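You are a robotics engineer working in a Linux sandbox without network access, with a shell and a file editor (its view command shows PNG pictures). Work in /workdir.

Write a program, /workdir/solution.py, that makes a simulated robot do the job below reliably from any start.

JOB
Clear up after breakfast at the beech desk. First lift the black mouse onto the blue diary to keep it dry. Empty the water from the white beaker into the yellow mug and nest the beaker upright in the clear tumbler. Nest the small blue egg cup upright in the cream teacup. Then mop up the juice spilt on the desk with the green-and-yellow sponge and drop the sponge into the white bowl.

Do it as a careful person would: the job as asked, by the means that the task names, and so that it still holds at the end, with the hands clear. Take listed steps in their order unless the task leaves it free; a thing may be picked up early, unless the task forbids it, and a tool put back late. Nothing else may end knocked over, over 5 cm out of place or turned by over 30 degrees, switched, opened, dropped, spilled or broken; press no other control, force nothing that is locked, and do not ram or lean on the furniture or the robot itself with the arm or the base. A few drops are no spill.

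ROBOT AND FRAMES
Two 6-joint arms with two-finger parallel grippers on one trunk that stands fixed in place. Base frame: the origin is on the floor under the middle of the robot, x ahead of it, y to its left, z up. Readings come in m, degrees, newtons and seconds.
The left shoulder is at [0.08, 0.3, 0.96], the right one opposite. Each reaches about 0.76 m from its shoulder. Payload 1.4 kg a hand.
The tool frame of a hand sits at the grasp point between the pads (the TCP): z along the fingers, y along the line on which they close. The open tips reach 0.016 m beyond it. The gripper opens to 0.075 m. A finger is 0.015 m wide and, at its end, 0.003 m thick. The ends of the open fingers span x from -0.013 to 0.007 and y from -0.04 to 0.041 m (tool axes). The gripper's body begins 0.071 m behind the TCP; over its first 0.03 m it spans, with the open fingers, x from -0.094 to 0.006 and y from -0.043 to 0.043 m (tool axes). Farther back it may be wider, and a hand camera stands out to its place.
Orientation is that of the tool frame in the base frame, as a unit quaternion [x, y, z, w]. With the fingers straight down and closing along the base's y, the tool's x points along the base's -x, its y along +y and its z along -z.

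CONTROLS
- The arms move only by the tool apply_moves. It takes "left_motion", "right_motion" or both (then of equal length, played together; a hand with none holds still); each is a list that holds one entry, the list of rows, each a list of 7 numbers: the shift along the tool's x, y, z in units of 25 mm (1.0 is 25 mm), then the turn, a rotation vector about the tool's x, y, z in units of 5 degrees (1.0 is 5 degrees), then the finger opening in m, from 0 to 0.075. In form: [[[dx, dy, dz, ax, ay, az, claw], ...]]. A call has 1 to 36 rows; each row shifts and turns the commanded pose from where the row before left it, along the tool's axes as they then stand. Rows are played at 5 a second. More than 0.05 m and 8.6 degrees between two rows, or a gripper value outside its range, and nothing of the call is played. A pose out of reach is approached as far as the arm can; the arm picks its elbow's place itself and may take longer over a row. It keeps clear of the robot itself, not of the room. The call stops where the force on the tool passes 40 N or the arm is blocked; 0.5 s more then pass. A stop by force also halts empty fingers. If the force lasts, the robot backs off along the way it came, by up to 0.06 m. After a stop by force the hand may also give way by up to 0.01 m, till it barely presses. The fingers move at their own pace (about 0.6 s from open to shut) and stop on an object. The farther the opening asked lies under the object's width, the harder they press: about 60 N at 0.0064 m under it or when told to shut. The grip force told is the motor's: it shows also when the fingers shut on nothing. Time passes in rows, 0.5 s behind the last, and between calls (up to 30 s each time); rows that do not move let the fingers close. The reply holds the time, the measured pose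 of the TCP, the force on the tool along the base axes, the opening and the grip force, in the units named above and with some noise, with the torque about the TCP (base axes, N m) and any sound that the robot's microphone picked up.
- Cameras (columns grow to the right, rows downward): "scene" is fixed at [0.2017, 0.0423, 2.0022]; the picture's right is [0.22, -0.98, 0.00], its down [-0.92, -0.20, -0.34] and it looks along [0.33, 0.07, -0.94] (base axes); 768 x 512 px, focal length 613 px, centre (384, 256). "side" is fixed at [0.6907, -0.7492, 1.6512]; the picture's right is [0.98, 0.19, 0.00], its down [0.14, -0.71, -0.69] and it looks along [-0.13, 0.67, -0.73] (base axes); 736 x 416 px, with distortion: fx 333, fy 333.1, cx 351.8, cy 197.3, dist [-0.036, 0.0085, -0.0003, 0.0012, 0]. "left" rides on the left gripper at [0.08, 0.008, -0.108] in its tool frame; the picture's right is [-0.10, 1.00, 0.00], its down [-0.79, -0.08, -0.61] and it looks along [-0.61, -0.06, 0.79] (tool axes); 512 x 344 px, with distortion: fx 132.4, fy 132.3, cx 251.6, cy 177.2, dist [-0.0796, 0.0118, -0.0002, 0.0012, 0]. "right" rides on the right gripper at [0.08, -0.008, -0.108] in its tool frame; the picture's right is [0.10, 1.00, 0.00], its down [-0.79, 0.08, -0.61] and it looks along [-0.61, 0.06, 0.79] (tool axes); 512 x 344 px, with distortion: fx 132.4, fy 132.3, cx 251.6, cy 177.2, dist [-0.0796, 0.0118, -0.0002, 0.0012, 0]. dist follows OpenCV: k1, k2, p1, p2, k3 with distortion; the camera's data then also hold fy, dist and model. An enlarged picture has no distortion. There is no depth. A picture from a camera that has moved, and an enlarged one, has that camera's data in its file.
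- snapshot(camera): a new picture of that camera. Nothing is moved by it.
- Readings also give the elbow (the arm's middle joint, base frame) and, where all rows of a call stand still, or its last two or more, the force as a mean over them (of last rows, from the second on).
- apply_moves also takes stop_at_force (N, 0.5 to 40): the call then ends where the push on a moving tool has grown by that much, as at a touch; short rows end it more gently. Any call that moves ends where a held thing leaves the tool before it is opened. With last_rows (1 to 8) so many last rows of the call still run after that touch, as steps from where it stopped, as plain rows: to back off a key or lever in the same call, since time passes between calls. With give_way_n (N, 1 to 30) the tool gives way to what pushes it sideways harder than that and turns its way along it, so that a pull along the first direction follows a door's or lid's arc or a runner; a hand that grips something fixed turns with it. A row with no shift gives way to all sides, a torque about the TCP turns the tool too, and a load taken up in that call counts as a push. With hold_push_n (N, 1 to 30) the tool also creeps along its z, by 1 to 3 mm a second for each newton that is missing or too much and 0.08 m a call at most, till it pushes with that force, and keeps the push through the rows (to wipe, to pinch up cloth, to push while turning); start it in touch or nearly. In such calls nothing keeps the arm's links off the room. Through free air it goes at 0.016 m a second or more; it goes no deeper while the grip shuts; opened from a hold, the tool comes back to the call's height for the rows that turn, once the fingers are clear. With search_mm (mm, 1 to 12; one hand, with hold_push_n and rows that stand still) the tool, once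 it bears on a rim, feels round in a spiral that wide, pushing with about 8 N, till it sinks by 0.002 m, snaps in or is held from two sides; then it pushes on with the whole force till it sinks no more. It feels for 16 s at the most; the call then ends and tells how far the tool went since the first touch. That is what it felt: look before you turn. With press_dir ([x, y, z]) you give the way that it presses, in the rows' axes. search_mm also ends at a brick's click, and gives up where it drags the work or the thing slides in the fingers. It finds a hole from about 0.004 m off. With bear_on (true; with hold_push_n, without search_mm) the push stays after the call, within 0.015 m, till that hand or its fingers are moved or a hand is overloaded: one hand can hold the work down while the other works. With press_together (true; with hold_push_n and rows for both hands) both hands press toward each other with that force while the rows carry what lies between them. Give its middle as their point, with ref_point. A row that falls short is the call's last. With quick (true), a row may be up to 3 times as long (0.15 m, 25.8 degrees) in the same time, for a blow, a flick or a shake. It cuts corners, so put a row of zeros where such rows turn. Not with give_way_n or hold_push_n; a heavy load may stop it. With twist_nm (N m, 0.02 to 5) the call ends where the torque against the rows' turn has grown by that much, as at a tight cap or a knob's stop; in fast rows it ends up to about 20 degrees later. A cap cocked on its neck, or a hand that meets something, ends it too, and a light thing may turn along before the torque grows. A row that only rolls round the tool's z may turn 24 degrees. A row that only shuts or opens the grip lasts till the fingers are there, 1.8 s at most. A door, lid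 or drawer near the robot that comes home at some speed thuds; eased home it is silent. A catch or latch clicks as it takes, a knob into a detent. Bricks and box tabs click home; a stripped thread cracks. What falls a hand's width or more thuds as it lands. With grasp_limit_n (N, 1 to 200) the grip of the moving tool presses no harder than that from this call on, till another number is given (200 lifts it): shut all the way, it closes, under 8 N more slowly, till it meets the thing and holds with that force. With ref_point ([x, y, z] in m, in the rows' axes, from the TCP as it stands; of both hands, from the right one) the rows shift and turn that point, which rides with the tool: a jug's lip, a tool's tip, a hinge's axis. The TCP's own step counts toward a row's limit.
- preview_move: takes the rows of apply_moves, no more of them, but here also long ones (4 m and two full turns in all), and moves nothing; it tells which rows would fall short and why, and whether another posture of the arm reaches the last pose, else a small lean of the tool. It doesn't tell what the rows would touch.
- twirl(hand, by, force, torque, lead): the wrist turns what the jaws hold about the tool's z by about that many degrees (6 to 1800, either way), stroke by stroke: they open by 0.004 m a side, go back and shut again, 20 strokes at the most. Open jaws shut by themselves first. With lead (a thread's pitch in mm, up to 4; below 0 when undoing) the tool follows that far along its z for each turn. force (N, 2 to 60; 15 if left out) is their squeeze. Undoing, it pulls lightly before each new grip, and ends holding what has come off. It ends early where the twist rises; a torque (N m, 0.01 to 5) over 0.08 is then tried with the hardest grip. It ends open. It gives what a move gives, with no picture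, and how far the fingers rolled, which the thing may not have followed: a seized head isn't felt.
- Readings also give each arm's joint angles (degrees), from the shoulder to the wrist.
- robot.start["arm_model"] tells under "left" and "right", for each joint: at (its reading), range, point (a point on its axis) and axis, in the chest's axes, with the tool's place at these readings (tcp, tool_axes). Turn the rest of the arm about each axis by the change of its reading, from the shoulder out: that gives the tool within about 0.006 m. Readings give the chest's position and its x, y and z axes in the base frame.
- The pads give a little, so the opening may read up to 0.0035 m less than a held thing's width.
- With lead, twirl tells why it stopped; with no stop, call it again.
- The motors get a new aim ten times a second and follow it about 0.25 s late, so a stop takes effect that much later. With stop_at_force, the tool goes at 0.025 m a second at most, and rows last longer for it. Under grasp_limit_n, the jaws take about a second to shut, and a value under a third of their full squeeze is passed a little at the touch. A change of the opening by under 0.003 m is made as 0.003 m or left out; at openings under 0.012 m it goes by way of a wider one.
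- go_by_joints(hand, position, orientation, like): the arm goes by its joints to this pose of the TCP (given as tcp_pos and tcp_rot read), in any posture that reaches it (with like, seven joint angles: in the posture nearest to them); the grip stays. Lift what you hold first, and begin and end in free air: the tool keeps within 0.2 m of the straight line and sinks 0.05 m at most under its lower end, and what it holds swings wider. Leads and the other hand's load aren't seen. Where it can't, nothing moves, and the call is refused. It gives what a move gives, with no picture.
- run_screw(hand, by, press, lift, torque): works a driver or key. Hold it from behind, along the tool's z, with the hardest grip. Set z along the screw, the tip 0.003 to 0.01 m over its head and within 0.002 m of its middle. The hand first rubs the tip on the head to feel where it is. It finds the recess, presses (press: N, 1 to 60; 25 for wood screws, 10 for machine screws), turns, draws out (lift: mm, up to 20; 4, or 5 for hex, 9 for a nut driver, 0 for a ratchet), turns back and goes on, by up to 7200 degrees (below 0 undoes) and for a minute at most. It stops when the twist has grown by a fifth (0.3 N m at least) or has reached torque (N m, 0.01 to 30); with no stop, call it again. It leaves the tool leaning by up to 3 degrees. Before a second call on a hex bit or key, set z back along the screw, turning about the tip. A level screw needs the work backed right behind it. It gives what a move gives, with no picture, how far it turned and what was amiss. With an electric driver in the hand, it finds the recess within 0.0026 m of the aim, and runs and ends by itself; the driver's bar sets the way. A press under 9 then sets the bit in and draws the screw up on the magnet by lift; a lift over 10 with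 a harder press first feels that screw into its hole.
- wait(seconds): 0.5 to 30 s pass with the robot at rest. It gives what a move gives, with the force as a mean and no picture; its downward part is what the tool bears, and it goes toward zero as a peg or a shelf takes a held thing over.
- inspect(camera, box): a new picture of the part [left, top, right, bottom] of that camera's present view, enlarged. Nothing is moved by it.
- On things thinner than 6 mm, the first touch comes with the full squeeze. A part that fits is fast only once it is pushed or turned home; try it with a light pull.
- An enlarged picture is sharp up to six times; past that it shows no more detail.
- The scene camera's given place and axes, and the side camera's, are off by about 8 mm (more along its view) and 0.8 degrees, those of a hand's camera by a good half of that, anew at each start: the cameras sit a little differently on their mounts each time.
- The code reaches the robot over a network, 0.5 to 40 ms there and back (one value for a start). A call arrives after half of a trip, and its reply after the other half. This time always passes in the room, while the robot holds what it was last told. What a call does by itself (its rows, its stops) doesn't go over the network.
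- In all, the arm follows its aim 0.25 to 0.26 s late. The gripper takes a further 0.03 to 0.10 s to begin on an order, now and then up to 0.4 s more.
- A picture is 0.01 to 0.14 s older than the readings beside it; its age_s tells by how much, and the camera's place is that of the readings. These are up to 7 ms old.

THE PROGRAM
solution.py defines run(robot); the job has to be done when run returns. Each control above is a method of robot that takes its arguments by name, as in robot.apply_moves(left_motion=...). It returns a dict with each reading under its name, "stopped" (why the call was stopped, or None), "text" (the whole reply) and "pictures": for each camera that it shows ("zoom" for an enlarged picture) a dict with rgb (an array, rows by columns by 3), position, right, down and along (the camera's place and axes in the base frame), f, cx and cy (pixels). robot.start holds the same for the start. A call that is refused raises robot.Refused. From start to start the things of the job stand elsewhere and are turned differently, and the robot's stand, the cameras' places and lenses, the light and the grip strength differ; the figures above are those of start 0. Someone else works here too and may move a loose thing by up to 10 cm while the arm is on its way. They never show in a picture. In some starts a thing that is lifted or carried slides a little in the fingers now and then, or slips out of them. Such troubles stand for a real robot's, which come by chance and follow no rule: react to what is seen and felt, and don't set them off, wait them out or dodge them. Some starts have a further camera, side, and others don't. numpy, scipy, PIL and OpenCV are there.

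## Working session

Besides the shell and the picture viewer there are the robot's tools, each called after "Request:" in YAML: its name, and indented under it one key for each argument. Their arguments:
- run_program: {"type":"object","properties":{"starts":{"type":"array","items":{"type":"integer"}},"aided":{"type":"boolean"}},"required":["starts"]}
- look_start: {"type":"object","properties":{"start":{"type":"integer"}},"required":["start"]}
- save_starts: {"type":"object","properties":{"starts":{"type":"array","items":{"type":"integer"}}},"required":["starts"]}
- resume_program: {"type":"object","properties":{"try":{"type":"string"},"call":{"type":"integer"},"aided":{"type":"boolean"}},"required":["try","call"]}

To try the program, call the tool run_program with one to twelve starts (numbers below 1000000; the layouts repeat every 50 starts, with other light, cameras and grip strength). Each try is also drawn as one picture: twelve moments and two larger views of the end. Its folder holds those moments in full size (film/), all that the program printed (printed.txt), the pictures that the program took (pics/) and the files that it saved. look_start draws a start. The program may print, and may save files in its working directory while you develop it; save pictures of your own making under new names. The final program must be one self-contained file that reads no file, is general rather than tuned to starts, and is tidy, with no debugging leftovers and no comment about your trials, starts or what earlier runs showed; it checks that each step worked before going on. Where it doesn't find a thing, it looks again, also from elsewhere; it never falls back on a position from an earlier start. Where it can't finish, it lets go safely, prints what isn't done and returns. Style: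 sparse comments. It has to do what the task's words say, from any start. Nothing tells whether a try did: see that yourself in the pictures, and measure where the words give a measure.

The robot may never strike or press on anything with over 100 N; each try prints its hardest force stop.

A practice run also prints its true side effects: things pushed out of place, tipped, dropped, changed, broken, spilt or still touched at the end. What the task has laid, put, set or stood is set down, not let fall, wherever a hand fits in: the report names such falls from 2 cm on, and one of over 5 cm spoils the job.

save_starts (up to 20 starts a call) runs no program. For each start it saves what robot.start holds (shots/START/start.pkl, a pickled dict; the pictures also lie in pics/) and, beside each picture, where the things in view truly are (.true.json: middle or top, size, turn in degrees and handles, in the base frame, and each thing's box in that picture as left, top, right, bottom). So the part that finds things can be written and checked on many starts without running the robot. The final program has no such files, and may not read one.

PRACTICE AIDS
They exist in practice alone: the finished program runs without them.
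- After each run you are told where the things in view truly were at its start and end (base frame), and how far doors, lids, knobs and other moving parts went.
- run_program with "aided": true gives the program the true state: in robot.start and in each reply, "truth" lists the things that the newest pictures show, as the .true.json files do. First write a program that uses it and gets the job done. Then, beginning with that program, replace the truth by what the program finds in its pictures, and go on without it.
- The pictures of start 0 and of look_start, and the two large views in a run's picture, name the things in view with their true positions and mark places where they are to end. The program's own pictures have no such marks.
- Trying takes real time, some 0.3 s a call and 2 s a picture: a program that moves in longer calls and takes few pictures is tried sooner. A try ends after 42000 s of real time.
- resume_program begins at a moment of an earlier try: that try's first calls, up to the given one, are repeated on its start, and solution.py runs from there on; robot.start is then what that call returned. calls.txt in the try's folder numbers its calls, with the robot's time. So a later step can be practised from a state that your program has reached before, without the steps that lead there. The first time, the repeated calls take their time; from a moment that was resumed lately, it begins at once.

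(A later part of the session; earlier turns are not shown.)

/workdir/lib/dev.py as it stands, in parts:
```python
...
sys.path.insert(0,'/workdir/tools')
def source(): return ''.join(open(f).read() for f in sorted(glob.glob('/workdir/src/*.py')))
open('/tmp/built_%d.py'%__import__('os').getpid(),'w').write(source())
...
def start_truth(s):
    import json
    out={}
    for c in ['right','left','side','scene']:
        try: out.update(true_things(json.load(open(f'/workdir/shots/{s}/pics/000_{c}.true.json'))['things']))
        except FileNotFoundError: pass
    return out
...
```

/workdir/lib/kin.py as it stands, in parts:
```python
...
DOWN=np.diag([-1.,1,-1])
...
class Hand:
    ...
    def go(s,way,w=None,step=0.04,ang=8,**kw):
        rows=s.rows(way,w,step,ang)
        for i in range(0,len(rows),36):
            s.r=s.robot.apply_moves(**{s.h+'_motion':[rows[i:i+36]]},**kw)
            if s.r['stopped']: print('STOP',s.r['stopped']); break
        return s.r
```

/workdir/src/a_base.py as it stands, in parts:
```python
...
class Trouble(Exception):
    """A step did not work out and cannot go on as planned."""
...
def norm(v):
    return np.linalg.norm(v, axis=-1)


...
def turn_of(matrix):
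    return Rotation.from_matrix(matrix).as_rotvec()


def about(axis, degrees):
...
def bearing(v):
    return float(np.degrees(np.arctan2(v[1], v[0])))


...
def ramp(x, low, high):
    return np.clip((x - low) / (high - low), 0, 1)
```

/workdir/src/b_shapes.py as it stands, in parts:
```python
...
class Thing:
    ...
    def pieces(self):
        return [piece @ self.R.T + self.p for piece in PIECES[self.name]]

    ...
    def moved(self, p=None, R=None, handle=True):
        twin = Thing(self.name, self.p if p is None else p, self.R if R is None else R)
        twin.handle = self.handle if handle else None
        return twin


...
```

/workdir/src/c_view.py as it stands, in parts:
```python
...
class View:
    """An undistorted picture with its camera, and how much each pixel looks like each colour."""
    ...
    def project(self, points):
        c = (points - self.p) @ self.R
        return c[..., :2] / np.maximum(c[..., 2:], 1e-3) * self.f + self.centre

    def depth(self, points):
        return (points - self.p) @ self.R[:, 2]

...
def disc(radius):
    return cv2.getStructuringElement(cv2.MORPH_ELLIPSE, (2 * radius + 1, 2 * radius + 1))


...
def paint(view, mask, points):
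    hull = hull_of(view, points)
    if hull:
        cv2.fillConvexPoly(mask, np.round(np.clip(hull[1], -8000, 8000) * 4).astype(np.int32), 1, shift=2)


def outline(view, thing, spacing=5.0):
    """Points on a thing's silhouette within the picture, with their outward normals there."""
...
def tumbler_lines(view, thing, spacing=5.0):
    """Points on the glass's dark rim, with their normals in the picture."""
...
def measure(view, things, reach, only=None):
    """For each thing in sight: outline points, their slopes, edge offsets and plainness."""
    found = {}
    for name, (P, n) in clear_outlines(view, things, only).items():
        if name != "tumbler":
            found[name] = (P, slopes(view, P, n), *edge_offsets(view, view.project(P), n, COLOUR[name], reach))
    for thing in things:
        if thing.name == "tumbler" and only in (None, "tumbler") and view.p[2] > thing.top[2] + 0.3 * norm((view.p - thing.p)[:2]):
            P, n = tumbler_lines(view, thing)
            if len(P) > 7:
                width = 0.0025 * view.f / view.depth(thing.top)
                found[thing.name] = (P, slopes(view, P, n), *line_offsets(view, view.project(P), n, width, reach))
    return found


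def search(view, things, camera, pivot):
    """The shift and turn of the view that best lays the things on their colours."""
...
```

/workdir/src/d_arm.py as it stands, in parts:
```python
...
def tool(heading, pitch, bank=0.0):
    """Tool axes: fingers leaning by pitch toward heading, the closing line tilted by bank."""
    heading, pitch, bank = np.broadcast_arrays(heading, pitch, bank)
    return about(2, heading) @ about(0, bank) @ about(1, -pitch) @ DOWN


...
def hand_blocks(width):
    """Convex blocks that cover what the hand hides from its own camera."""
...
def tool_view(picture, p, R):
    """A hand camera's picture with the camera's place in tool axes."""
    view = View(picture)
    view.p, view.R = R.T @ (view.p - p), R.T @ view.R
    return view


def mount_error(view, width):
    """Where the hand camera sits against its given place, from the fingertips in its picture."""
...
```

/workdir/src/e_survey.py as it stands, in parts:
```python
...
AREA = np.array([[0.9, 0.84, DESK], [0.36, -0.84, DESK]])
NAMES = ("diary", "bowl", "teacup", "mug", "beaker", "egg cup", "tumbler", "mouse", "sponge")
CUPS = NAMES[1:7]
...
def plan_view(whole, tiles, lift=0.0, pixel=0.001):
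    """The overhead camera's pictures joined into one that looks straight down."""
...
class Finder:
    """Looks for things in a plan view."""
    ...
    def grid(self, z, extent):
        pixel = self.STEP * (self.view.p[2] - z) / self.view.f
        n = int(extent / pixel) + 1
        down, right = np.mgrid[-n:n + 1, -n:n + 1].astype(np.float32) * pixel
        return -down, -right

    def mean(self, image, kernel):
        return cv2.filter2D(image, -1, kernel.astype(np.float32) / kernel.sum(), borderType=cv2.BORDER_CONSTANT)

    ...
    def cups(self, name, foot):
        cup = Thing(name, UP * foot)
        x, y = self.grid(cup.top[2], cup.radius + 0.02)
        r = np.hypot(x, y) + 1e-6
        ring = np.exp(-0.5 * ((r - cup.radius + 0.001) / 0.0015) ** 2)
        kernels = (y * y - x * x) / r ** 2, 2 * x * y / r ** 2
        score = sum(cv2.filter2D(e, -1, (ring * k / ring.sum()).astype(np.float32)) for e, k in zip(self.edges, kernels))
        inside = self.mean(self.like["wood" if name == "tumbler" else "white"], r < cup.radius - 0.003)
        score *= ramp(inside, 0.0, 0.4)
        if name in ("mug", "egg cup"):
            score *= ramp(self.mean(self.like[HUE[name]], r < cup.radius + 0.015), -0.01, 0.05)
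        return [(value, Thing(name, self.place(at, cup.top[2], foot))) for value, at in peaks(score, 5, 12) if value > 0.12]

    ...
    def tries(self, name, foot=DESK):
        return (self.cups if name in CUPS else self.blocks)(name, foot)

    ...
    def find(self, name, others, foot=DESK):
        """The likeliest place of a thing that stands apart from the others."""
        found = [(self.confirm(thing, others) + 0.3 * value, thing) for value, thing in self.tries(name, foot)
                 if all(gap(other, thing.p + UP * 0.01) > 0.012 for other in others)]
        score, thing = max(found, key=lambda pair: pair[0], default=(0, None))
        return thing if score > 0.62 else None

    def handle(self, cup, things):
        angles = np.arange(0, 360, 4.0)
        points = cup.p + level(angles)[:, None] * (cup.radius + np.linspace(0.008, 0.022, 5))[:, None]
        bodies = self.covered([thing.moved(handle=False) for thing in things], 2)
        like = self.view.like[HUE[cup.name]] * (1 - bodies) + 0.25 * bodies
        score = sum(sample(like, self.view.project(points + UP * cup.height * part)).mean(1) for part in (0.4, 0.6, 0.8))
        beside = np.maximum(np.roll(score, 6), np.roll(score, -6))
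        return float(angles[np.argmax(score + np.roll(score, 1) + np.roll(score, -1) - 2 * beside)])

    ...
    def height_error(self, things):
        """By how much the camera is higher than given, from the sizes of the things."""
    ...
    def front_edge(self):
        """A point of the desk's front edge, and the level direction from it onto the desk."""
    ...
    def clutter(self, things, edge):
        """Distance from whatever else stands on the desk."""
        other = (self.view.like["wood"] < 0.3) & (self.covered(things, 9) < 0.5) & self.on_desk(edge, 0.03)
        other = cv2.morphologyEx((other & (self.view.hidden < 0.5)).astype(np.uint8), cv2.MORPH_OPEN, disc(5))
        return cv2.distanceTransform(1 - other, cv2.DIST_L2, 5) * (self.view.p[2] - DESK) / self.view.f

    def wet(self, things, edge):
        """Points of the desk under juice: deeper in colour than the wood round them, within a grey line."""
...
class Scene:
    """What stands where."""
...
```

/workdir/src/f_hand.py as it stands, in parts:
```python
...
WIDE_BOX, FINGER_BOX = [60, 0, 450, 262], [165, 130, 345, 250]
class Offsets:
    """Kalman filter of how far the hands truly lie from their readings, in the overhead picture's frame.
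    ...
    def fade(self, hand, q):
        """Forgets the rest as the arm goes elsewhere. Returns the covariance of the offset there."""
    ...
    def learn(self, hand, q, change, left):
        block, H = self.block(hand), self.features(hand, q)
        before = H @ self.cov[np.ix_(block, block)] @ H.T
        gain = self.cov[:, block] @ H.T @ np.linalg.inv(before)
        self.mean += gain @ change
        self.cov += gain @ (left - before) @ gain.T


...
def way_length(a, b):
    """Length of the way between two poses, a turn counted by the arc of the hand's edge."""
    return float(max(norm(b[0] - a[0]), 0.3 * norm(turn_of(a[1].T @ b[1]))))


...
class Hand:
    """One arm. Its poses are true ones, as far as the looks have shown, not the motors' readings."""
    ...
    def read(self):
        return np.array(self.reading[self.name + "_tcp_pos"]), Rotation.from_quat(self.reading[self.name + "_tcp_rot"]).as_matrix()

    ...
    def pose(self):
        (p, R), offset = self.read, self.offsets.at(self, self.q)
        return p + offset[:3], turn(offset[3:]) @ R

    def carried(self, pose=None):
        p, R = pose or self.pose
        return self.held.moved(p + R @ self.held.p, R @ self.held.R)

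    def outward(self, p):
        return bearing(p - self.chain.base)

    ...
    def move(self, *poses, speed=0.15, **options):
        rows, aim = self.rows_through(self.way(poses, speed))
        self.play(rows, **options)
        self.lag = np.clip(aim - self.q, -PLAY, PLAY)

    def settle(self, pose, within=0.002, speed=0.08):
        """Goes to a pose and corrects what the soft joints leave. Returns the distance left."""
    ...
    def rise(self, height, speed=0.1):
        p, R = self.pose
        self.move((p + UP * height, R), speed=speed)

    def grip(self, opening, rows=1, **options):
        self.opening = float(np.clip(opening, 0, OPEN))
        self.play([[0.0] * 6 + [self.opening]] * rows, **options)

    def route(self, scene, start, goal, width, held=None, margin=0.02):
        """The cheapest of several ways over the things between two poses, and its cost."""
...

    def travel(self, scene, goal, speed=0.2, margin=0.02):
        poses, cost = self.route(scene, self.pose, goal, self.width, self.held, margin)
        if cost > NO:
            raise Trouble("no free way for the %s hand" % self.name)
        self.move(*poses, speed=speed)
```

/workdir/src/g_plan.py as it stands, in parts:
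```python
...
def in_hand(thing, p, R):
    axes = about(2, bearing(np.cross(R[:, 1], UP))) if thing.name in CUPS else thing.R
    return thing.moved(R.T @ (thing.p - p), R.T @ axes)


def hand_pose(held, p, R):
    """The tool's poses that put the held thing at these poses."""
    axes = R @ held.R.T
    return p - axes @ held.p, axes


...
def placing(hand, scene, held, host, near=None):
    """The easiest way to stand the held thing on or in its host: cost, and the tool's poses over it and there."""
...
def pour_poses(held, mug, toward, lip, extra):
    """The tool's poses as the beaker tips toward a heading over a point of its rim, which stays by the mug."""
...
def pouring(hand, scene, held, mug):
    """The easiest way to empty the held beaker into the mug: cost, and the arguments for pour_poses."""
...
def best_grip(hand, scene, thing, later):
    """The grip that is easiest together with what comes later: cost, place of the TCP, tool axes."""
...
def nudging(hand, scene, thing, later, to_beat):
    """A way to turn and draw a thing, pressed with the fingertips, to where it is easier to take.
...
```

```bash
cd /workdir; cat > src/h_job.py <<'EOF'


# ---------------------------------------------------------------- the job

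class Job:
    def __init__(self, robot):
        self.robot = robot
        self.offsets = Offsets()
        self.hands = [Hand(robot, name, self.offsets) for name in ("left", "right")]
        self.scene = Scene()
        self.lift = None
        self.puddle = None
        self.poured = self.mopped = False
        self.doubted = set()

    # -- seeing

    def zoom(self, camera, box):
        return self.robot.inspect(camera=camera, box=[int(v) for v in box])["pictures"]["zoom"]

    def overhead(self):
        whole = self.robot.snapshot(camera="scene")["pictures"]["scene"]
        view, tiles = View(whole), []
        x, y = grid(np.arange(0.46, 0.79, 0.02), np.arange(-0.6, 0.7, 0.02))
        seen = view.project(np.c_[x, y, 0 * x + DESK + 0.04])
        for corner in np.array(grid(range(3), range(3))).T * view.size * 0.325:
            if np.all((seen > corner + 8) & (seen < corner + view.size * 0.35 - 8), 1).any():
                tiles.append(self.zoom("scene", np.r_[corner, corner + view.size * 0.35]))
        return whole, tiles

    def survey(self):
        """Draws the hands back and finds everything from above."""
        for hand in self.hands:
            self.park(hand)
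        pictures = self.overhead()
        if self.lift is None:
            finder = Finder(plan_view(*pictures))
            self.lift = finder.height_error(list(self.locate(finder).values()))
        finder = Finder(plan_view(*pictures, self.lift))
        scene = self.scene
        scene.things = self.locate(finder)
        things = list(scene.things.values())
        for name in HANDLE:
            if name in scene.things:
                scene.things[name].handle = finder.handle(scene.things[name], things)
        scene.view, scene.edge = finder.view, scene.edge or finder.front_edge()
        scene.clutter = finder.clutter(things, scene.edge)
        return finder

    def locate(self, finder):
        found, self.scene.hosts = {}, {}
        held = [hand.held.name for hand in self.hands if hand.held]
        for name in NAMES:
            if name in held:
                continue
            host = found.get(HOSTS.get(name))
            thing = finder.guest(name, host) if host else None
            if thing:
                self.scene.hosts[name] = host.name
            thing = thing or finder.find(name, [other for other in found.values() if other.name != "beaker" or name != "tumbler"])
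            if thing:
                found[name] = thing
        return found

    def hand_view(self, hand):
        """The hand camera's picture, placed in tool axes, with the hand itself masked."""
        view = tool_view(self.zoom(hand.name, WIDE_BOX), *hand.read)
        view.p = view.p + hand.mount
        for block in hand_blocks(hand.width):
            paint(view, view.hidden, block)
        return view

    def look_at_load(self, hand, view):
        """Finds how the held thing lies in the fingers."""
        seen = copy.copy(view)
        spread = np.diag(np.square([0.006, 0.001, 0.006, 0.04, 0.12, 0.05]))
        fit(seen, [hand.held], {}, spread, np.zeros(3), start=search(seen, [hand.held], spread, np.zeros(3)))
        share, size = agreement(seen, [hand.held]).get(hand.held.name, (0, 0))
        if share > 0.45 and size > 20:
            back = view.R @ seen.R.T
            hand.held = hand.held.moved(view.p + back @ (hand.held.p - seen.p), back @ hand.held.R)
        for piece in hand.held.pieces():
            paint(view, view.hidden, piece)
        view.hidden = cv2.dilate(view.hidden, disc(3))

    def look(self, hand, focus=None):
        """Finds the hand's true pose from the things in its picture, and checks that they have stayed."""
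        view = self.hand_view(hand)
        if hand.held:
            self.look_at_load(hand, view)
        spread = self.offsets.fade(hand, hand.q)
        p, R = hand.pose
        place, axes = p + R @ view.p, R @ view.R
        view.p, view.R = place, axes
        things = [thing.moved() for name, thing in self.scene.things.items() if name not in self.scene.hosts]
        loose = {thing.name: np.array([0.001, 0.001, 0, 0, 0, 0 if thing.name in CUPS else 0.015]) for thing in things}
        if focus:
            loose[focus] *= 2.5
        _, left = fit(view, things, loose, spread, p, start=search(view, things, spread, p))
        shares = agreement(view, things)
        if sum(share * min(size, 60) for share, size in shares.values()) > 25:
            rotation = view.R @ axes.T
            self.offsets.learn(hand, hand.q, np.r_[view.p - rotation @ (place - p) - p, turn_of(rotation)], left)
            for thing in things:
                if thing.name == focus and shares.get(focus, (0, 0))[0] > 0.4:
                    self.scene.things[focus] = thing
        for thing in things:
            share, size = shares.get(thing.name, (1, 0))
            if share < 0.25 and size > 25 and norm((thing.p - p)[:2]) < 0.13 and thing.name not in self.doubted:
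                self.doubted.add(thing.name)
                raise Trouble("the %s is not where it was" % thing.name)

    def get_ready(self, hand):
        """Finds where the hand's camera sits, and roughly where the hand is."""
        if hand.mount is not None:
            return
        places = np.array([[0.45, hand.side * y, 0.925] for y in np.arange(0.14, 0.5, 0.03)])
        behind = places[:, None] * [1, 1, 0] + [[x, y, DESK] for x in (0.07, 0.11) for y in (-0.08, 0.08)]
        dark = self.scene.things.get("mouse")
        order = np.abs(np.abs(places[:, 1]) - 0.32) - (10 * np.minimum(gap(dark, behind).min(1), 0.04) if dark else 0)
        best = 0, np.zeros(3)
        for k in np.argsort(order)[:6:2]:
            hand.move((places[k], tool(0, 5)), speed=0.22)
            error, share = mount_error(tool_view(self.zoom(hand.name, FINGER_BOX), *hand.read), hand.width)
            best = max(best, (share, error), key=lambda pair: pair[0])
            if share > 0.6:
                break
        hand.mount = best[1]
        hand.move((np.array([0.53, hand.side * 0.24, 1.0]), tool(-8 * hand.side, 30)), speed=0.22)
        self.look(hand)

    # -- moving

    def park(self, hand):
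        p, R = hand.pose
        goal = np.array([0.3, hand.side * 0.3, 0.96]), tool(0, 15)
        if hand.held:
            goal = np.array([0.4, hand.side * 0.36, 1.0]), about(2, -bearing(np.cross(R[:, 1], UP))) @ R
        if norm(p - goal[0]) < 0.04:
            return
        if self.scene.view is None:
            hand.move(goal, speed=0.22)
        else:
            hand.travel(self.scene, goal, self.pace(hand), must=True)

    def pace(self, hand):
        if hand.held is None:
            return 0.22
        return 0.09 if hand.held.name == "beaker" and not self.poured else 0.15

    def approach(self, hand, aim, focus):
        """Brings the hand to aim(), with a look on the way if that leads down between things."""
        poses = hand.free_route(self.scene, aim())
        if way_length(*poses[-2:]) > 0.025:
            hand.move(*poses[:-1], speed=self.pace(hand))
            self.look(hand, focus)
            poses = poses[-1:]
        hand.move(*poses[:-1], aim(), speed=self.pace(hand))
        self.look(hand, focus)

    def line_up(self, hand, aim, focus, within=0.0025):
        for _ in range(3):
            hand.settle(aim(), within * 0.7)
            self.look(hand, focus)
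            if norm(aim()[0] - hand.pose[0]) < within:
                break

    def following(self, name, p, R):
        """A pose that goes along with a thing as looks find it more exactly."""
        first = self.scene.things[name]

        def aim(lift=0.0):
            now = self.scene.things[name]
            rotation = now.R @ first.R.T
            return now.p + rotation @ (p - first.p) + UP * lift, rotation @ R
        return aim

    def need(self, *names):
        for name in names:
            if name not in self.scene.things:
                raise Trouble("the %s is not in sight" % name)
        return [self.scene.things[name] for name in names]

    def nudge(self, hand, name, opening, poses):
        aim = self.following(name, *poses[0])
        hand.opening = opening
        self.approach(hand, lambda: aim(0.035), name)
        self.line_up(hand, lambda: aim(0.012), name, 0.004)
        shift = aim()[0] - poses[0][0] - UP * PRESS
        hand.move((poses[0][0] + shift, poses[0][1]), speed=0.04)
        hand.move(*[(p + shift, R) for p, R in poses[1:]], speed=0.08)
        hand.rise(0.05)

    def take(self, name, later):
        """Picks a thing up, so that what comes later is easy. Returns the hand."""
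        for hand in self.hands:
            if hand.held:
                return hand
        for _ in range(4):
            thing, = self.need(name)
            for hand in sorted(self.hands, key=lambda h: -h.side * thing.p[1] - 0.12 * h.side * (name == "beaker")):
                self.get_ready(hand)
                cost, p, R = best_grip(hand, self.scene, thing, later)
                poses = None
                if cost > 7 and name in PRESS_OPENING:
                    _, opening, poses = nudging(hand, self.scene, thing, later, cost - 2)
                if poses or p is not None:
                    break
                self.park(hand)
            else:
                raise Trouble("the %s is out of reach" % name)
            if not poses:
                self.grasp(hand, name, p, R)
                return hand
            self.nudge(hand, name, opening, poses)
            self.survey()
        raise Trouble("the %s would not turn" % name)

    def grasp(self, hand, name, p, R):
        aim = self.following(name, p, R)
        hand.opening = OPEN
        self.approach(hand, lambda: aim(HOVER), name)
        self.line_up(hand, lambda: aim(0.032), name)
        self.line_up(hand, aim, name, 0.0035)
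        hand.grip(0, 2, grasp_limit_n=GRIP_FORCE[name])
        hand.held = in_hand(self.scene.things.pop(name), *hand.pose)
        hand.held.p[1] -= (hand.held.p - hand.held.R[:, 2] * (hand.held.p @ hand.held.R[:, 2]))[1]
        hand.rise(0.025, 0.06)
        self.look(hand)

    def put(self, hand, host_name):
        """Stands the held thing on or in its host and lets go."""
        host, = self.need(host_name)
        cost, over, _, _ = placing(hand, self.scene, hand.held, host)
        if cost > NO / 2:
            raise Trouble("the %s is out of reach" % host_name)
        self.approach(hand, self.following(host_name, *over), host_name)
        cost, over, there, short = placing(hand, self.scene, hand.held, self.scene.things[host_name], hand.pose[1])
        seat = self.following(host_name, *hand.carried_at(there))

        def aim(lift):
            return hand_pose(hand.held, *seat(lift))

        clear = over[0][2] - there[0][2]
        self.line_up(hand, lambda: aim(clear - 0.008), host_name, 0.003)
        if clear > 0.05:
            self.line_up(hand, lambda: aim(0.02), host_name, 0.003)
        hand.move(aim(0 if short else -0.003), speed=0.05)
        name, width = hand.held.name, hand.width
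        hand.grip(width + 0.009 if host_name in ("teacup", "tumbler") else OPEN, 2)
        self.scene.things[name], self.scene.hosts[name], hand.held = hand.carried(), host_name, None
        hand.rise(0.055, 0.08)
        hand.opening = OPEN

    def pour(self, hand):
        mug, = self.need("mug")
        cost, plan = pouring(hand, self.scene, hand.held, mug)
        if cost > NO / 2:
            raise Trouble("the mug is out of reach")

        def poses():
            return list(zip(*pour_poses(hand.held, self.scene.things["mug"], *plan)))

        self.approach(hand, lambda: poses()[0], "mug")
        self.line_up(hand, lambda: poses()[0], "mug", 0.004)
        hand.move(*poses()[1:], speed=0.1)
        self.robot.wait(seconds=1.5)
        hand.move(*poses()[-2::-1], speed=0.2)
        self.poured = True

    def mop(self, hand):
        pass

    # -- the steps

    def move_into(self, name):
        host = HOSTS[name]
        if self.scene.hosts.get(name) == host:
            return True
        self.need(host)

        def later(hand, scene, held):
            cost = placing(hand, scene, held, scene.things[host])[0]
            if name == "beaker" and not self.poured and cost < NO / 2:
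                cost += pouring(hand, scene, held, self.need("mug")[0])[0]
            return cost

        hand = self.take(name, later)
        if name == "beaker" and not self.poured:
            self.pour(hand)
        if name == "sponge" and not self.mopped:
            self.mop(hand)
        self.put(hand, host)
        return False

    def run(self, names=("mouse", "beaker", "egg cup", "sponge")):
        self.survey()
        for name in names:
            for _ in range(3):
                try:
                    if self.move_into(name):
                        break
                except Trouble as trouble:
                    print(trouble)
                self.survey()


HOSTS = {"mouse": "diary", "beaker": "tumbler", "egg cup": "teacup", "sponge": "bowl"}
PRESS = 0.012


def run(robot):
    Job(robot).run()
EOF
python3 - <<'EOF'
s=open('/workdir/src/f_hand.py').read()
a=s.index('    def travel(self')
s=s[:a]+'''    def free_route(self, scene, goal, must=False):
        poses, cost = self.route(scene, self.pose, goal, self.width, self.held)
        if cost > NO and not must:
            raise Trouble("no free way for the %s hand" % self.name)
        return poses

    def travel(self, scene, goal, speed, must=False):
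        self.move(*self.free_route(scene, goal, must), speed=speed)
'''
s=s.replace('''    def outward(self, p):''','''    def carried_at(self, pose):
        thing = self.carried(pose)
        return thing.p, thing.R

    def outward(self, p):''')
open('/workdir/src/f_hand.py','w').write(s)
s=open('/workdir/src/e_survey.py').read()
s=s.replace('''NAMES = ("diary", "bowl", "teacup", "mug", "beaker", "egg cup", "tumbler", "mouse", "sponge")''','''NAMES = ("diary", "bowl", "teacup", "mug", "tumbler", "beaker", "egg cup", "mouse", "sponge")''')
s=s.replace('''        inside = self.mean(self.like["wood" if name == "tumbler" else "white"], r < cup.radius - 0.003)
        score *= ramp(inside, 0.0, 0.4)
''','''        if name != "tumbler":
            score *= ramp(self.mean(self.like["white"], r < cup.radius - 0.003), 0.0, 0.4)
''')
s=s.replace('''    def handle(self, cup, things):''','''    def guest(self, name, host):
        """The thing as it stands on or in its host, if it does."""
        for value, thing in self.tries(name, host.p[2] + FLOOR[host.name]):
            x, y, _ = np.abs((thing.p - host.p) @ host.R)
            inside = x < 0.08 and y < 0.035 if host.name == "diary" else np.hypot(x, y) < host.radius - 0.6 * thing.radius
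            if inside and value > 0.3:
                return thing
        return None

    def handle(self, cup, things):''')
open('/workdir/src/e_survey.py','w').write(s)
EOF
cat > lib/tail.py <<'EOF'


# ===== dev harness =====
import pickle, time, traceback, sys, os
np.set_printoptions(precision=1,suppress=True,linewidth=200)
_L=open('log.txt','w'); _N=[0]; _T=[0.]
def log(*a): print('%6.1f'%_T[0],*a,file=_L,flush=True)
def hpb(R):
    h=np.degrees(np.arctan2(-R[0,1],R[1,1])); L=about(2,-h)@R@DOWN; return np.array([h,np.degrees(np.arctan2(-L[0,2],L[0,0])),np.degrees(np.arcsin(R[2,1]))])
def _draw(view,things):
    img=np.clip(view.rgb*1.3,0,255).astype(np.uint8)[...,::-1].copy(); img[view.hidden>.5,0]=np.minimum(img[view.hidden>.5,0].astype(int)+40,255)
    for t in things:
        P=tumbler_lines(view,t)[0] if t.name=='tumbler' else outline(view,t)[0]
        for u in view.project(P): cv2.circle(img,tuple(np.round(u*4).astype(int)),3,(255,0,255),-1,shift=2)
    return img
_ag=agreement; _last=[]
def agreement(view,things,only=None):
    r=_ag(view,things,only)
    if only is None and view.size[0]<900: _last.append((_draw(view,things),r))
    return r
def _wrap(cls,name,before=None,after=None):
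    f=getattr(cls,name)
    def g(self,*a,**k):
        st=before(self,*a,**k) if before else None
        try: r=f(self,*a,**k); return r
        finally:
            if after: after(self,st,*a,**k)
    setattr(cls,name,g)
def _lb(job,hand,focus=None): _last.clear(); return hand.pose,(job.scene.things[focus].p if focus in job.scene.things else None),hand.held
def _la(job,st,hand,focus=None):
    _N[0]+=1; (p0,R0),f0,h0=st; p,R=hand.pose
    if _last: cv2.imwrite('look%03d.jpg'%_N[0],np.minimum(_last[0][0],_last[-1][0])//2+np.maximum(_last[0][0],_last[-1][0])//2 if len(_last)>1 else _last[0][0])
    s='look%03d %s d%s r%s'%(_N[0],hand.name[0],(p-p0)*1000,np.degrees(turn_of(R@R0.T)))
    if f0 is not None and focus in job.scene.things: s+=' f%s'%((job.scene.things[focus].p-f0)[:2]*1000)
    if h0 is not None and hand.held: 
        o=lambda h:h.p-h.R[:,2]*(h.p@h.R[:,2]); s+=' held%s%s w%.1f'%(-(hand.held.R.T@hand.held.p)*1000,np.degrees(turn_of(hand.held.R@h0.R.T)),hand.width*1000)
    log(s,' '.join('%s:%.2f/%d'%(n[:3],a,b) for _,r in _last for n,(a,b) in r.items() if b>15))
_wrap(Job,'look',_lb,_la)
def _ma(hand,st,*poses,**k):
    p,R=hand.pose; log('  move',hand.name[0],len(poses),poses[-1][0]*1000,hpb(poses[-1][1]),'err',(p-poses[-1][0])*1000,'%.1f'%np.degrees(norm(turn_of(R.T@poses[-1][1]))),'F',np.array(hand.reading[hand.name+'_contact_force']))
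_wrap(Hand,'move',None,_ma)
_wrap(Hand,'grip',None,lambda h,st,o,*a,**k:log('  grip',h.name[0],'%.1f -> %.1f F %.1f'%(o*1000,h.width*1000,h.reading[h.name+'_gripper_force'])))
def _sa(job,st):
    _N[0]+=1; sc=job.scene
    if sc.view is None: return
    im=_draw(sc.view,list(sc.things.values())); cv2.imwrite('survey%03d.jpg'%_N[0],im)
    log('survey%03d'%_N[0],sc.hosts,'missing',[n for n in NAMES if n not in sc.things],' '.join('%s(%.0f,%.0f%s)'%(n[:3],*t.p[:2]*1000,'' if n in CUPS else ',%.0f'%t.yaw) for n,t in sc.things.items()))
_wrap(Job,'survey',None,_sa)
for _n in ('nudge','grasp','put','pour','mop','get_ready'): _wrap(Job,_n,lambda j,h,*a,_n=_n,**k:log('==',_n,h.name,a[0] if a and isinstance(a[0],str) else ''))
_ti=Trouble.__init__
def _tinit(self,*a): log('!! Trouble',*a); _ti(self,*a)
Trouble.__init__=_tinit
class Spy:
    def __init__(s,r): s.r=r; s.start=r.start; s.Refused=r.Refused; s.pics=[]
    def __getattr__(s,n):
        f=getattr(s.r,n)
        def g(**k):
            r=f(**k); _T[0]=r.get('time',_T[0]) or _T[0]
            if n in('inspect','snapshot'): s.pics.append((_T[0],_N[0]+1,k,r['pictures'],r.get('truth')))
            for key in r:
                if 'sound' in key and r[key]: log('SOUND',r[key])
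            return r
        return g
def film(job,tag,hand=None,half=0.13,cams=('side','scene')):
    "outside views of the hand"
    p=hand.pose[0] if hand is not None and not isinstance(hand,np.ndarray) else hand
    for c in cams:
        if c in job.robot.start['pictures']:
            v=View(job.robot.start['pictures'][c]); u=v.project(p); d=half*v.f/v.depth(p)
            box=np.clip(np.r_[u-d,u+d],0,np.r_[v.size,v.size]-1)
            try: cv2.imwrite('film_%s_%s.jpg'%(tag,c),job.zoom(c,box)['rgb'][...,::-1])
            except Exception as e: log('film',e)
EXTRA
def run(robot):
    spy=Spy(robot); t0=time.time()
    try: main(Job(spy))
    except Exception: log(traceback.format_exc()); print(traceback.format_exc()[-600:])
    finally: pickle.dump([p for p in spy.pics if p[2]['camera']!='side'],open('pics.pkl','wb')); print('sim %.0f real %.0f'%(_T[0],time.time()-t0))
EOF
cat > build.py <<'EOF'
import sys,glob
src=''.join(open(f).read() for f in sorted(glob.glob('/workdir/src/*.py')))
if len(sys.argv)>1:
    extra=open(sys.argv[1]).read() if sys.argv[1]!='dev' else 'def main(job): job.run()\n'
    src+=open('/workdir/lib/tail.py').read().replace('EXTRA\n',extra)
open('/workdir/solution.py','w').write(src); compile(src,'s','exec')
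EOF
mkdir -p exp; cat > exp/e1.py <<'EOF'
_mv=Hand.move
def main(job):
    def pour(hand):
        cost,plan=pouring(hand,job.scene,hand.held,job.scene.things['mug']); log('pour plan',cost,plan)
        poses=lambda:list(zip(*pour_poses(hand.held,job.scene.things['mug'],*plan)))
        job.approach(hand,lambda:poses()[0],'mug'); job.line_up(hand,lambda:poses()[0],'mug',0.004)
        for k in (2,3,4,5,7):
            hand.move(*poses()[k-(2 if k in(2,7) else 1)+1:k+1],speed=0.1); film(job,'pour%d'%k,hand,0.1,('side',)); job.look(hand)
        job.robot.wait(seconds=1.0)
        hand.move(*poses()[-2::-1],speed=0.2); job.poured=True
    job.pour=pour
    job.run(('mouse','beaker','egg cup'))
EOF
python3 build.py exp/e1.py; cat > /tmp/d.py <<'EOF'
import sys; sys.path.insert(0,'lib'); from dev import *
for s in (1,3,6,9,12,17,23):
    log,st=pickle.load(open(f'runs/007_start{s}/log.pkl','rb'))
    J=Job(types.SimpleNamespace(start=st)); J.park=lambda h:None; J.overhead=lambda:([e['pic'] for e in log if e['tag']=='scene'][0],[e['pic'] for e in log if e['tag']=='tile'])
    F=J.survey(); T=start_truth(s)
    print(s,J.scene.hosts,[int(norm(t.p-T[n].p)*1000) for n,t in J.scene.things.items()],[(len(w),w.mean(0)[:2]) for w in F.wet(list(J.scene.things.values()),J.scene.edge)])
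EOF
python3 /tmp/d.py
```

```text
1 {} [5, 4, 5, 6, 4, 4, 5, 5, 3] [(89, array([0.884, 0.378])), (604, array([ 0.861, -0.464])), (57, array([ 0.875, -0.491])), (624, array([0.577, 0.365]))]
3 {} [3, 3, 2, 3, 3, 3, 2, 2, 3] [(136, array([ 0.862, -0.072])), (50, array([0.861, 0.013])), (50, array([ 0.792, -0.6  ])), (76, array([ 0.687, -0.71 ])), (47, array([ 0.613, -0.779])), (93, array([ 0.581, -0.71 ])), (48, array([0.559, 0.303])), (655, array([0.526, 0.268])), (266, array([ 0.506, -0.718])), (44, array([ 0.513, -0.74 ])), (321, array([ 0.497, -0.776])), (141, array([ 0.49 , -0.823])), (86, array([ 0.475, -0.711])), (40, array([ 0.475, -0.742])), (61, array([ 0.465, -0.736])), (69, array([ 0.466, -0.822]))]
6 {} [13, 16, 14, 14, 15, 14, 13, 14, 17] [(136, array([0.878, 0.213])), (422, array([ 0.794, -0.698])), (93, array([ 0.788, -0.598])), (583, array([ 0.58 , -0.701])), (662, array([0.514, 0.274]))]
9 {} [5, 6, 6, 4, 6, 5, 5, 5, 6] [(221, array([ 0.86 , -0.002])), (44, array([ 0.858, -0.049])), (77, array([ 0.858, -0.115])), (42, array([ 0.857, -0.094])), (559, array([ 0.814, -0.606])), (650, array([0.523, 0.218]))]
12 {} [27, 23, 24, 24, 22, 23, 26, 25, 21] [(50, array([0.874, 0.225])), (59, array([0.868, 0.253])), (638, array([0.535, 0.246]))]
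17 {} [14, 20, 15, 13, 16, 14, 14, 11, 15] [(87, array([0.885, 0.357])), (632, array([0.564, 0.356]))]
23 {} [20, 22, 19, 19, 21, 19, 19, 19, 21] [(87, array([ 0.881, -0.59 ])), (61, array([0.885, 0.42 ])), (80, array([0.864, 0.449])), (42, array([ 0.83 , -0.778])), (38, array([ 0.821, -0.634])), (38, array([ 0.69, -0.59])), (654, array([0.593, 0.385])), (44, array([ 0.613, -0.589]))]
```

Request:
run_program:
  starts: [3,9,12]
  aided: true

```text
start 3: the program ran to its end; ended at 127 s after 140 calls; force stops 0; side effects: none; picture: runs/008_start3/film.png
truly, at the start (base frame, m): computer mouse middle [0.624, -0.343, 0.81], turned -115.0 degrees; diary middle [0.525, -0.487, 0.8], turned 2.0 degrees; tape water cup middle [0.592, 0.051, 0.835], turned 147.0 degrees; mug middle [0.574, -0.064, 0.837], turned -176.0 degrees; tumbler middle [0.57, 0.16, 0.836], turned -90.0 degrees; egg cup middle [0.512, -0.35, 0.821], turned -5.0 degrees; teacup middle [0.594, -0.19, 0.821], turned 42.0 degrees; sponge middle [0.682, 0.253, 0.806]; cereal bowl middle [0.544, 0.432, 0.824], turned 95.0 degrees; audio lead middle [0.726, -0.401, 0.792]; keyboard minus key middle [0.751, -0.233, 0.82], slid to -0.0 (shut 0.0, open 0.002); keyboard plus key middle [0.751, -0.193, 0.82], slid to -0.0 (shut 0.0, open 0.002); keyboard right key middle [0.779, -0.233, 0.82], slid to -0.0 (shut 0.0, open 0.002); keyboard left key middle [0.779, -0.193, 0.82], slid to -0.0 (shut 0.0, open 0.002); memory stick dock middle [0.76, 0.48, 0.802], turned -90.0 degrees; keyboard key y middle [0.768, 0.116, 0.817], slid to -0.0 (shut 0.0, open 0.002)
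truly, at the end (base frame, m): computer mouse middle [0.535, -0.49, 0.83], turned -88.0 degrees; diary middle [0.525, -0.487, 0.8], turned 11.0 degrees; tape water cup middle [0.573, 0.158, 0.847], turned 126.0 degrees; mug middle [0.574, -0.064, 0.837], turned -176.0 degrees; tumbler middle [0.57, 0.16, 0.836], turned -90.0 degrees; egg cup middle [0.585, -0.198, 0.828], turned 13.0 degrees; teacup middle [0.594, -0.19, 0.821], turned 42.0 degrees; sponge middle [0.682, 0.253, 0.806]; cereal bowl middle [0.544, 0.432, 0.824], turned 95.0 degrees
truly, parts that move: keyboard minus key slides from 0 (shut) to 2 (open) mm: -0 at the start, -0 to -0 on the way, -0 at the end; keyboard plus key slides from 0 (shut) to 2 (open) mm: -0 at the start, -0 to -0 on the way, -0 at the end; keyboard right key slides from 0 (shut) to 2 (open) mm: -0 at the start, -0 to -0 on the way, -0 at the end; keyboard left key slides from 0 (shut) to 2 (open) mm: -0 at the start, -0 to -0 on the way, -0 at the end; keyboard key y slides from 0 (shut) to 2 (open) mm: -0 at the start, -0 to -0 on the way, -0 at the end; keyboard down key slides from 0 (shut) to 2 (open) mm: -0 at the start, -0 to -0 on the way, -0 at the end; keyboard up key slides from 0 (shut) to 2 (open) mm: -0 at the start, -0 to -0 on the way, -0 at the end; keyboard key x slides from 0 (shut) to 2 (open) mm: -0 at the start, -0 to -0 on the way, -0 at the end
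sim 127 real 1437

start 9: the program ran to its end; ended at 120 s after 157 calls; force stops 0; side effects: egg cup broken; tape water cup is still touched; picture: runs/008_start9/film.png
truly, at the start (base frame, m): computer mouse middle [0.63, -0.404, 0.81], turned 173.0 degrees; diary middle [0.525, -0.537, 0.8], turned 2.0 degrees; tape water cup middle [0.665, -0.049, 0.835], turned -93.0 degrees; mug middle [0.55, -0.07, 0.837], turned 34.0 degrees; tumbler middle [0.52, 0.076, 0.836], turned -170.0 degrees; egg cup middle [0.512, -0.393, 0.821], turned -168.0 degrees; teacup middle [0.545, -0.254, 0.821], turned -156.0 degrees; sponge middle [0.676, 0.224, 0.806]; cereal bowl middle [0.641, 0.468, 0.824], turned -94.0 degrees; amplifier middle [0.634, 0.54, 0.696], turned -90.0 degrees; memory stick dock middle [0.76, 0.43, 0.802], turned -90.0 degrees; desk pedestal first drawer middle [0.619, 0.522, 0.579], slid to 0.0 (shut 0.0, open 0.296); keyboard key y middle [0.768, 0.066, 0.817], slid to -0.0 (shut 0.0, open 0.002)
truly, at the end (base frame, m): computer mouse middle [0.534, -0.54, 0.83], turned -90.0 degrees; diary middle [0.525, -0.537, 0.8], turned 11.0 degrees; tape water cup middle [0.412, 0.363, 0.974], turned -77.0 degrees; mug middle [0.55, -0.07, 0.837], turned 34.0 degrees; tumbler middle [0.52, 0.076, 0.836], turned -170.0 degrees; egg cup middle [4.349, -151.553, -60.031], turned -45.0 degrees; teacup middle [0.545, -0.254, 0.821], turned -156.0 degrees; sponge middle [0.676, 0.224, 0.806]; cereal bowl middle [0.641, 0.468, 0.824], turned -94.0 degrees; memory stick dock middle [0.76, 0.43, 0.802], turned -90.0 degrees; amplifier middle [0.634, 0.54, 0.696], turned -90.0 degrees
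truly, parts that move: desk pedestal first drawer slides from 0 (shut) to 296 (open) mm: 0 at the start, 0 to 0 on the way, 0 at the end; keyboard key y slides from 0 (shut) to 2 (open) mm: -0 at the start, -0 to -0 on the way, -0 at the end; keyboard minus key slides from 0 (shut) to 2 (open) mm: -0 at the start, -0 to -0 on the way, -0 at the end; keyboard plus key slides from 0 (shut) to 2 (open) mm: -0 at the start, -0 to -0 on the way, -0 at the end; keyboard right key slides from 0 (shut) to 2 (open) mm: -0 at the start, -0 to -0 on the way, -0 at the end; keyboard left key slides from 0 (shut) to 2 (open) mm: -0 at the start, -0 to -0 on the way, -0 at the end; keyboard down key slides from 0 (shut) to 2 (open) mm: -0 at the start, -0 to -0 on the way, -0 at the end; keyboard up key slides from 0 (shut) to 2 (open) mm: -0 at the start, -0 to -0 on the way, -0 at the end
the tumbler is out of reach
the tumbler is out of reach
the tumbler is out of reach
the teacup is out of reach
the teacup is out of reach
the teacup is out of reach
sim 113 real 1431

start 12: the program ran to its end; ended at 143 s after 148 calls; force stops 0; side effects: none; picture: runs/008_start12/film.png
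truly, at the start (base frame, m): computer mouse middle [0.64, -0.36, 0.81], turned -90.0 degrees; diary middle [0.525, -0.487, 0.8], turned 2.0 degrees; tape water cup middle [0.577, 0.058, 0.835], turned 0.0 degrees; mug middle [0.514, -0.052, 0.837], turned -142.0 degrees; tumbler middle [0.57, 0.16, 0.836], turned -90.0 degrees; egg cup middle [0.533, -0.33, 0.821], turned 17.0 degrees; teacup middle [0.634, -0.209, 0.821], turned -112.0 degrees; sponge middle [0.676, 0.231, 0.806]; cereal bowl middle [0.535, 0.494, 0.824], turned -17.0 degrees; memory stick dock middle [0.76, 0.48, 0.802], turned -90.0 degrees; keyboard key y middle [0.768, 0.116, 0.817], slid to -0.0 (shut 0.0, open 0.002); amplifier middle [0.634, 0.59, 0.696], turned -90.0 degrees; keyboard key x middle [0.768, 0.096, 0.817], slid to -0.0 (shut 0.0, open 0.002); audio lead middle [0.726, -0.401, 0.792]; keyboard key a middle [0.791, 0.123, 0.817], slid to -0.0 (shut 0.0, open 0.002); keyboard key c middle [0.768, 0.077, 0.818], slid to -0.0 (shut 0.0, open 0.002)
truly, at the end (base frame, m): computer mouse middle [0.536, -0.493, 0.83], turned -90.0 degrees; diary middle [0.525, -0.487, 0.8], turned 16.0 degrees; tape water cup middle [0.574, 0.159, 0.847], turned 30.0 degrees; mug middle [0.512, -0.051, 0.837], turned -145.0 degrees; tumbler middle [0.57, 0.16, 0.836], turned -90.0 degrees; egg cup middle [0.639, -0.198, 0.828], turned 27.0 degrees; teacup middle [0.635, -0.209, 0.821], turned -113.0 degrees; sponge middle [0.676, 0.231, 0.806]; cereal bowl middle [0.535, 0.494, 0.824], turned -17.0 degrees
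truly, parts that move: keyboard key y slides from 0 (shut) to 2 (open) mm: -0 at the start, -0 to -0 on the way, -0 at the end; keyboard key x slides from 0 (shut) to 2 (open) mm: -0 at the start, -0 to -0 on the way, -0 at the end; keyboard key a slides from 0 (shut) to 2 (open) mm: -0 at the start, -0 to -0 on the way, -0 at the end; keyboard key c slides from 0 (shut) to 2 (open) mm: -0 at the start, -0 to -0 on the way, -0 at the end; keyboard minus key slides from 0 (shut) to 2 (open) mm: -0 at the start, -0 to -0 on the way, -0 at the end; keyboard plus key slides from 0 (shut) to 2 (open) mm: -0 at the start, -0 to -0 on the way, -0 at the end; keyboard right key slides from 0 (shut) to 2 (open) mm: -0 at the start, -0 to -0 on the way, -0 at the end; keyboard left key slides from 0 (shut) to 2 (open) mm: -0 at the start, -0 to -0 on the way, -0 at the end
sim 143 real 1537
```

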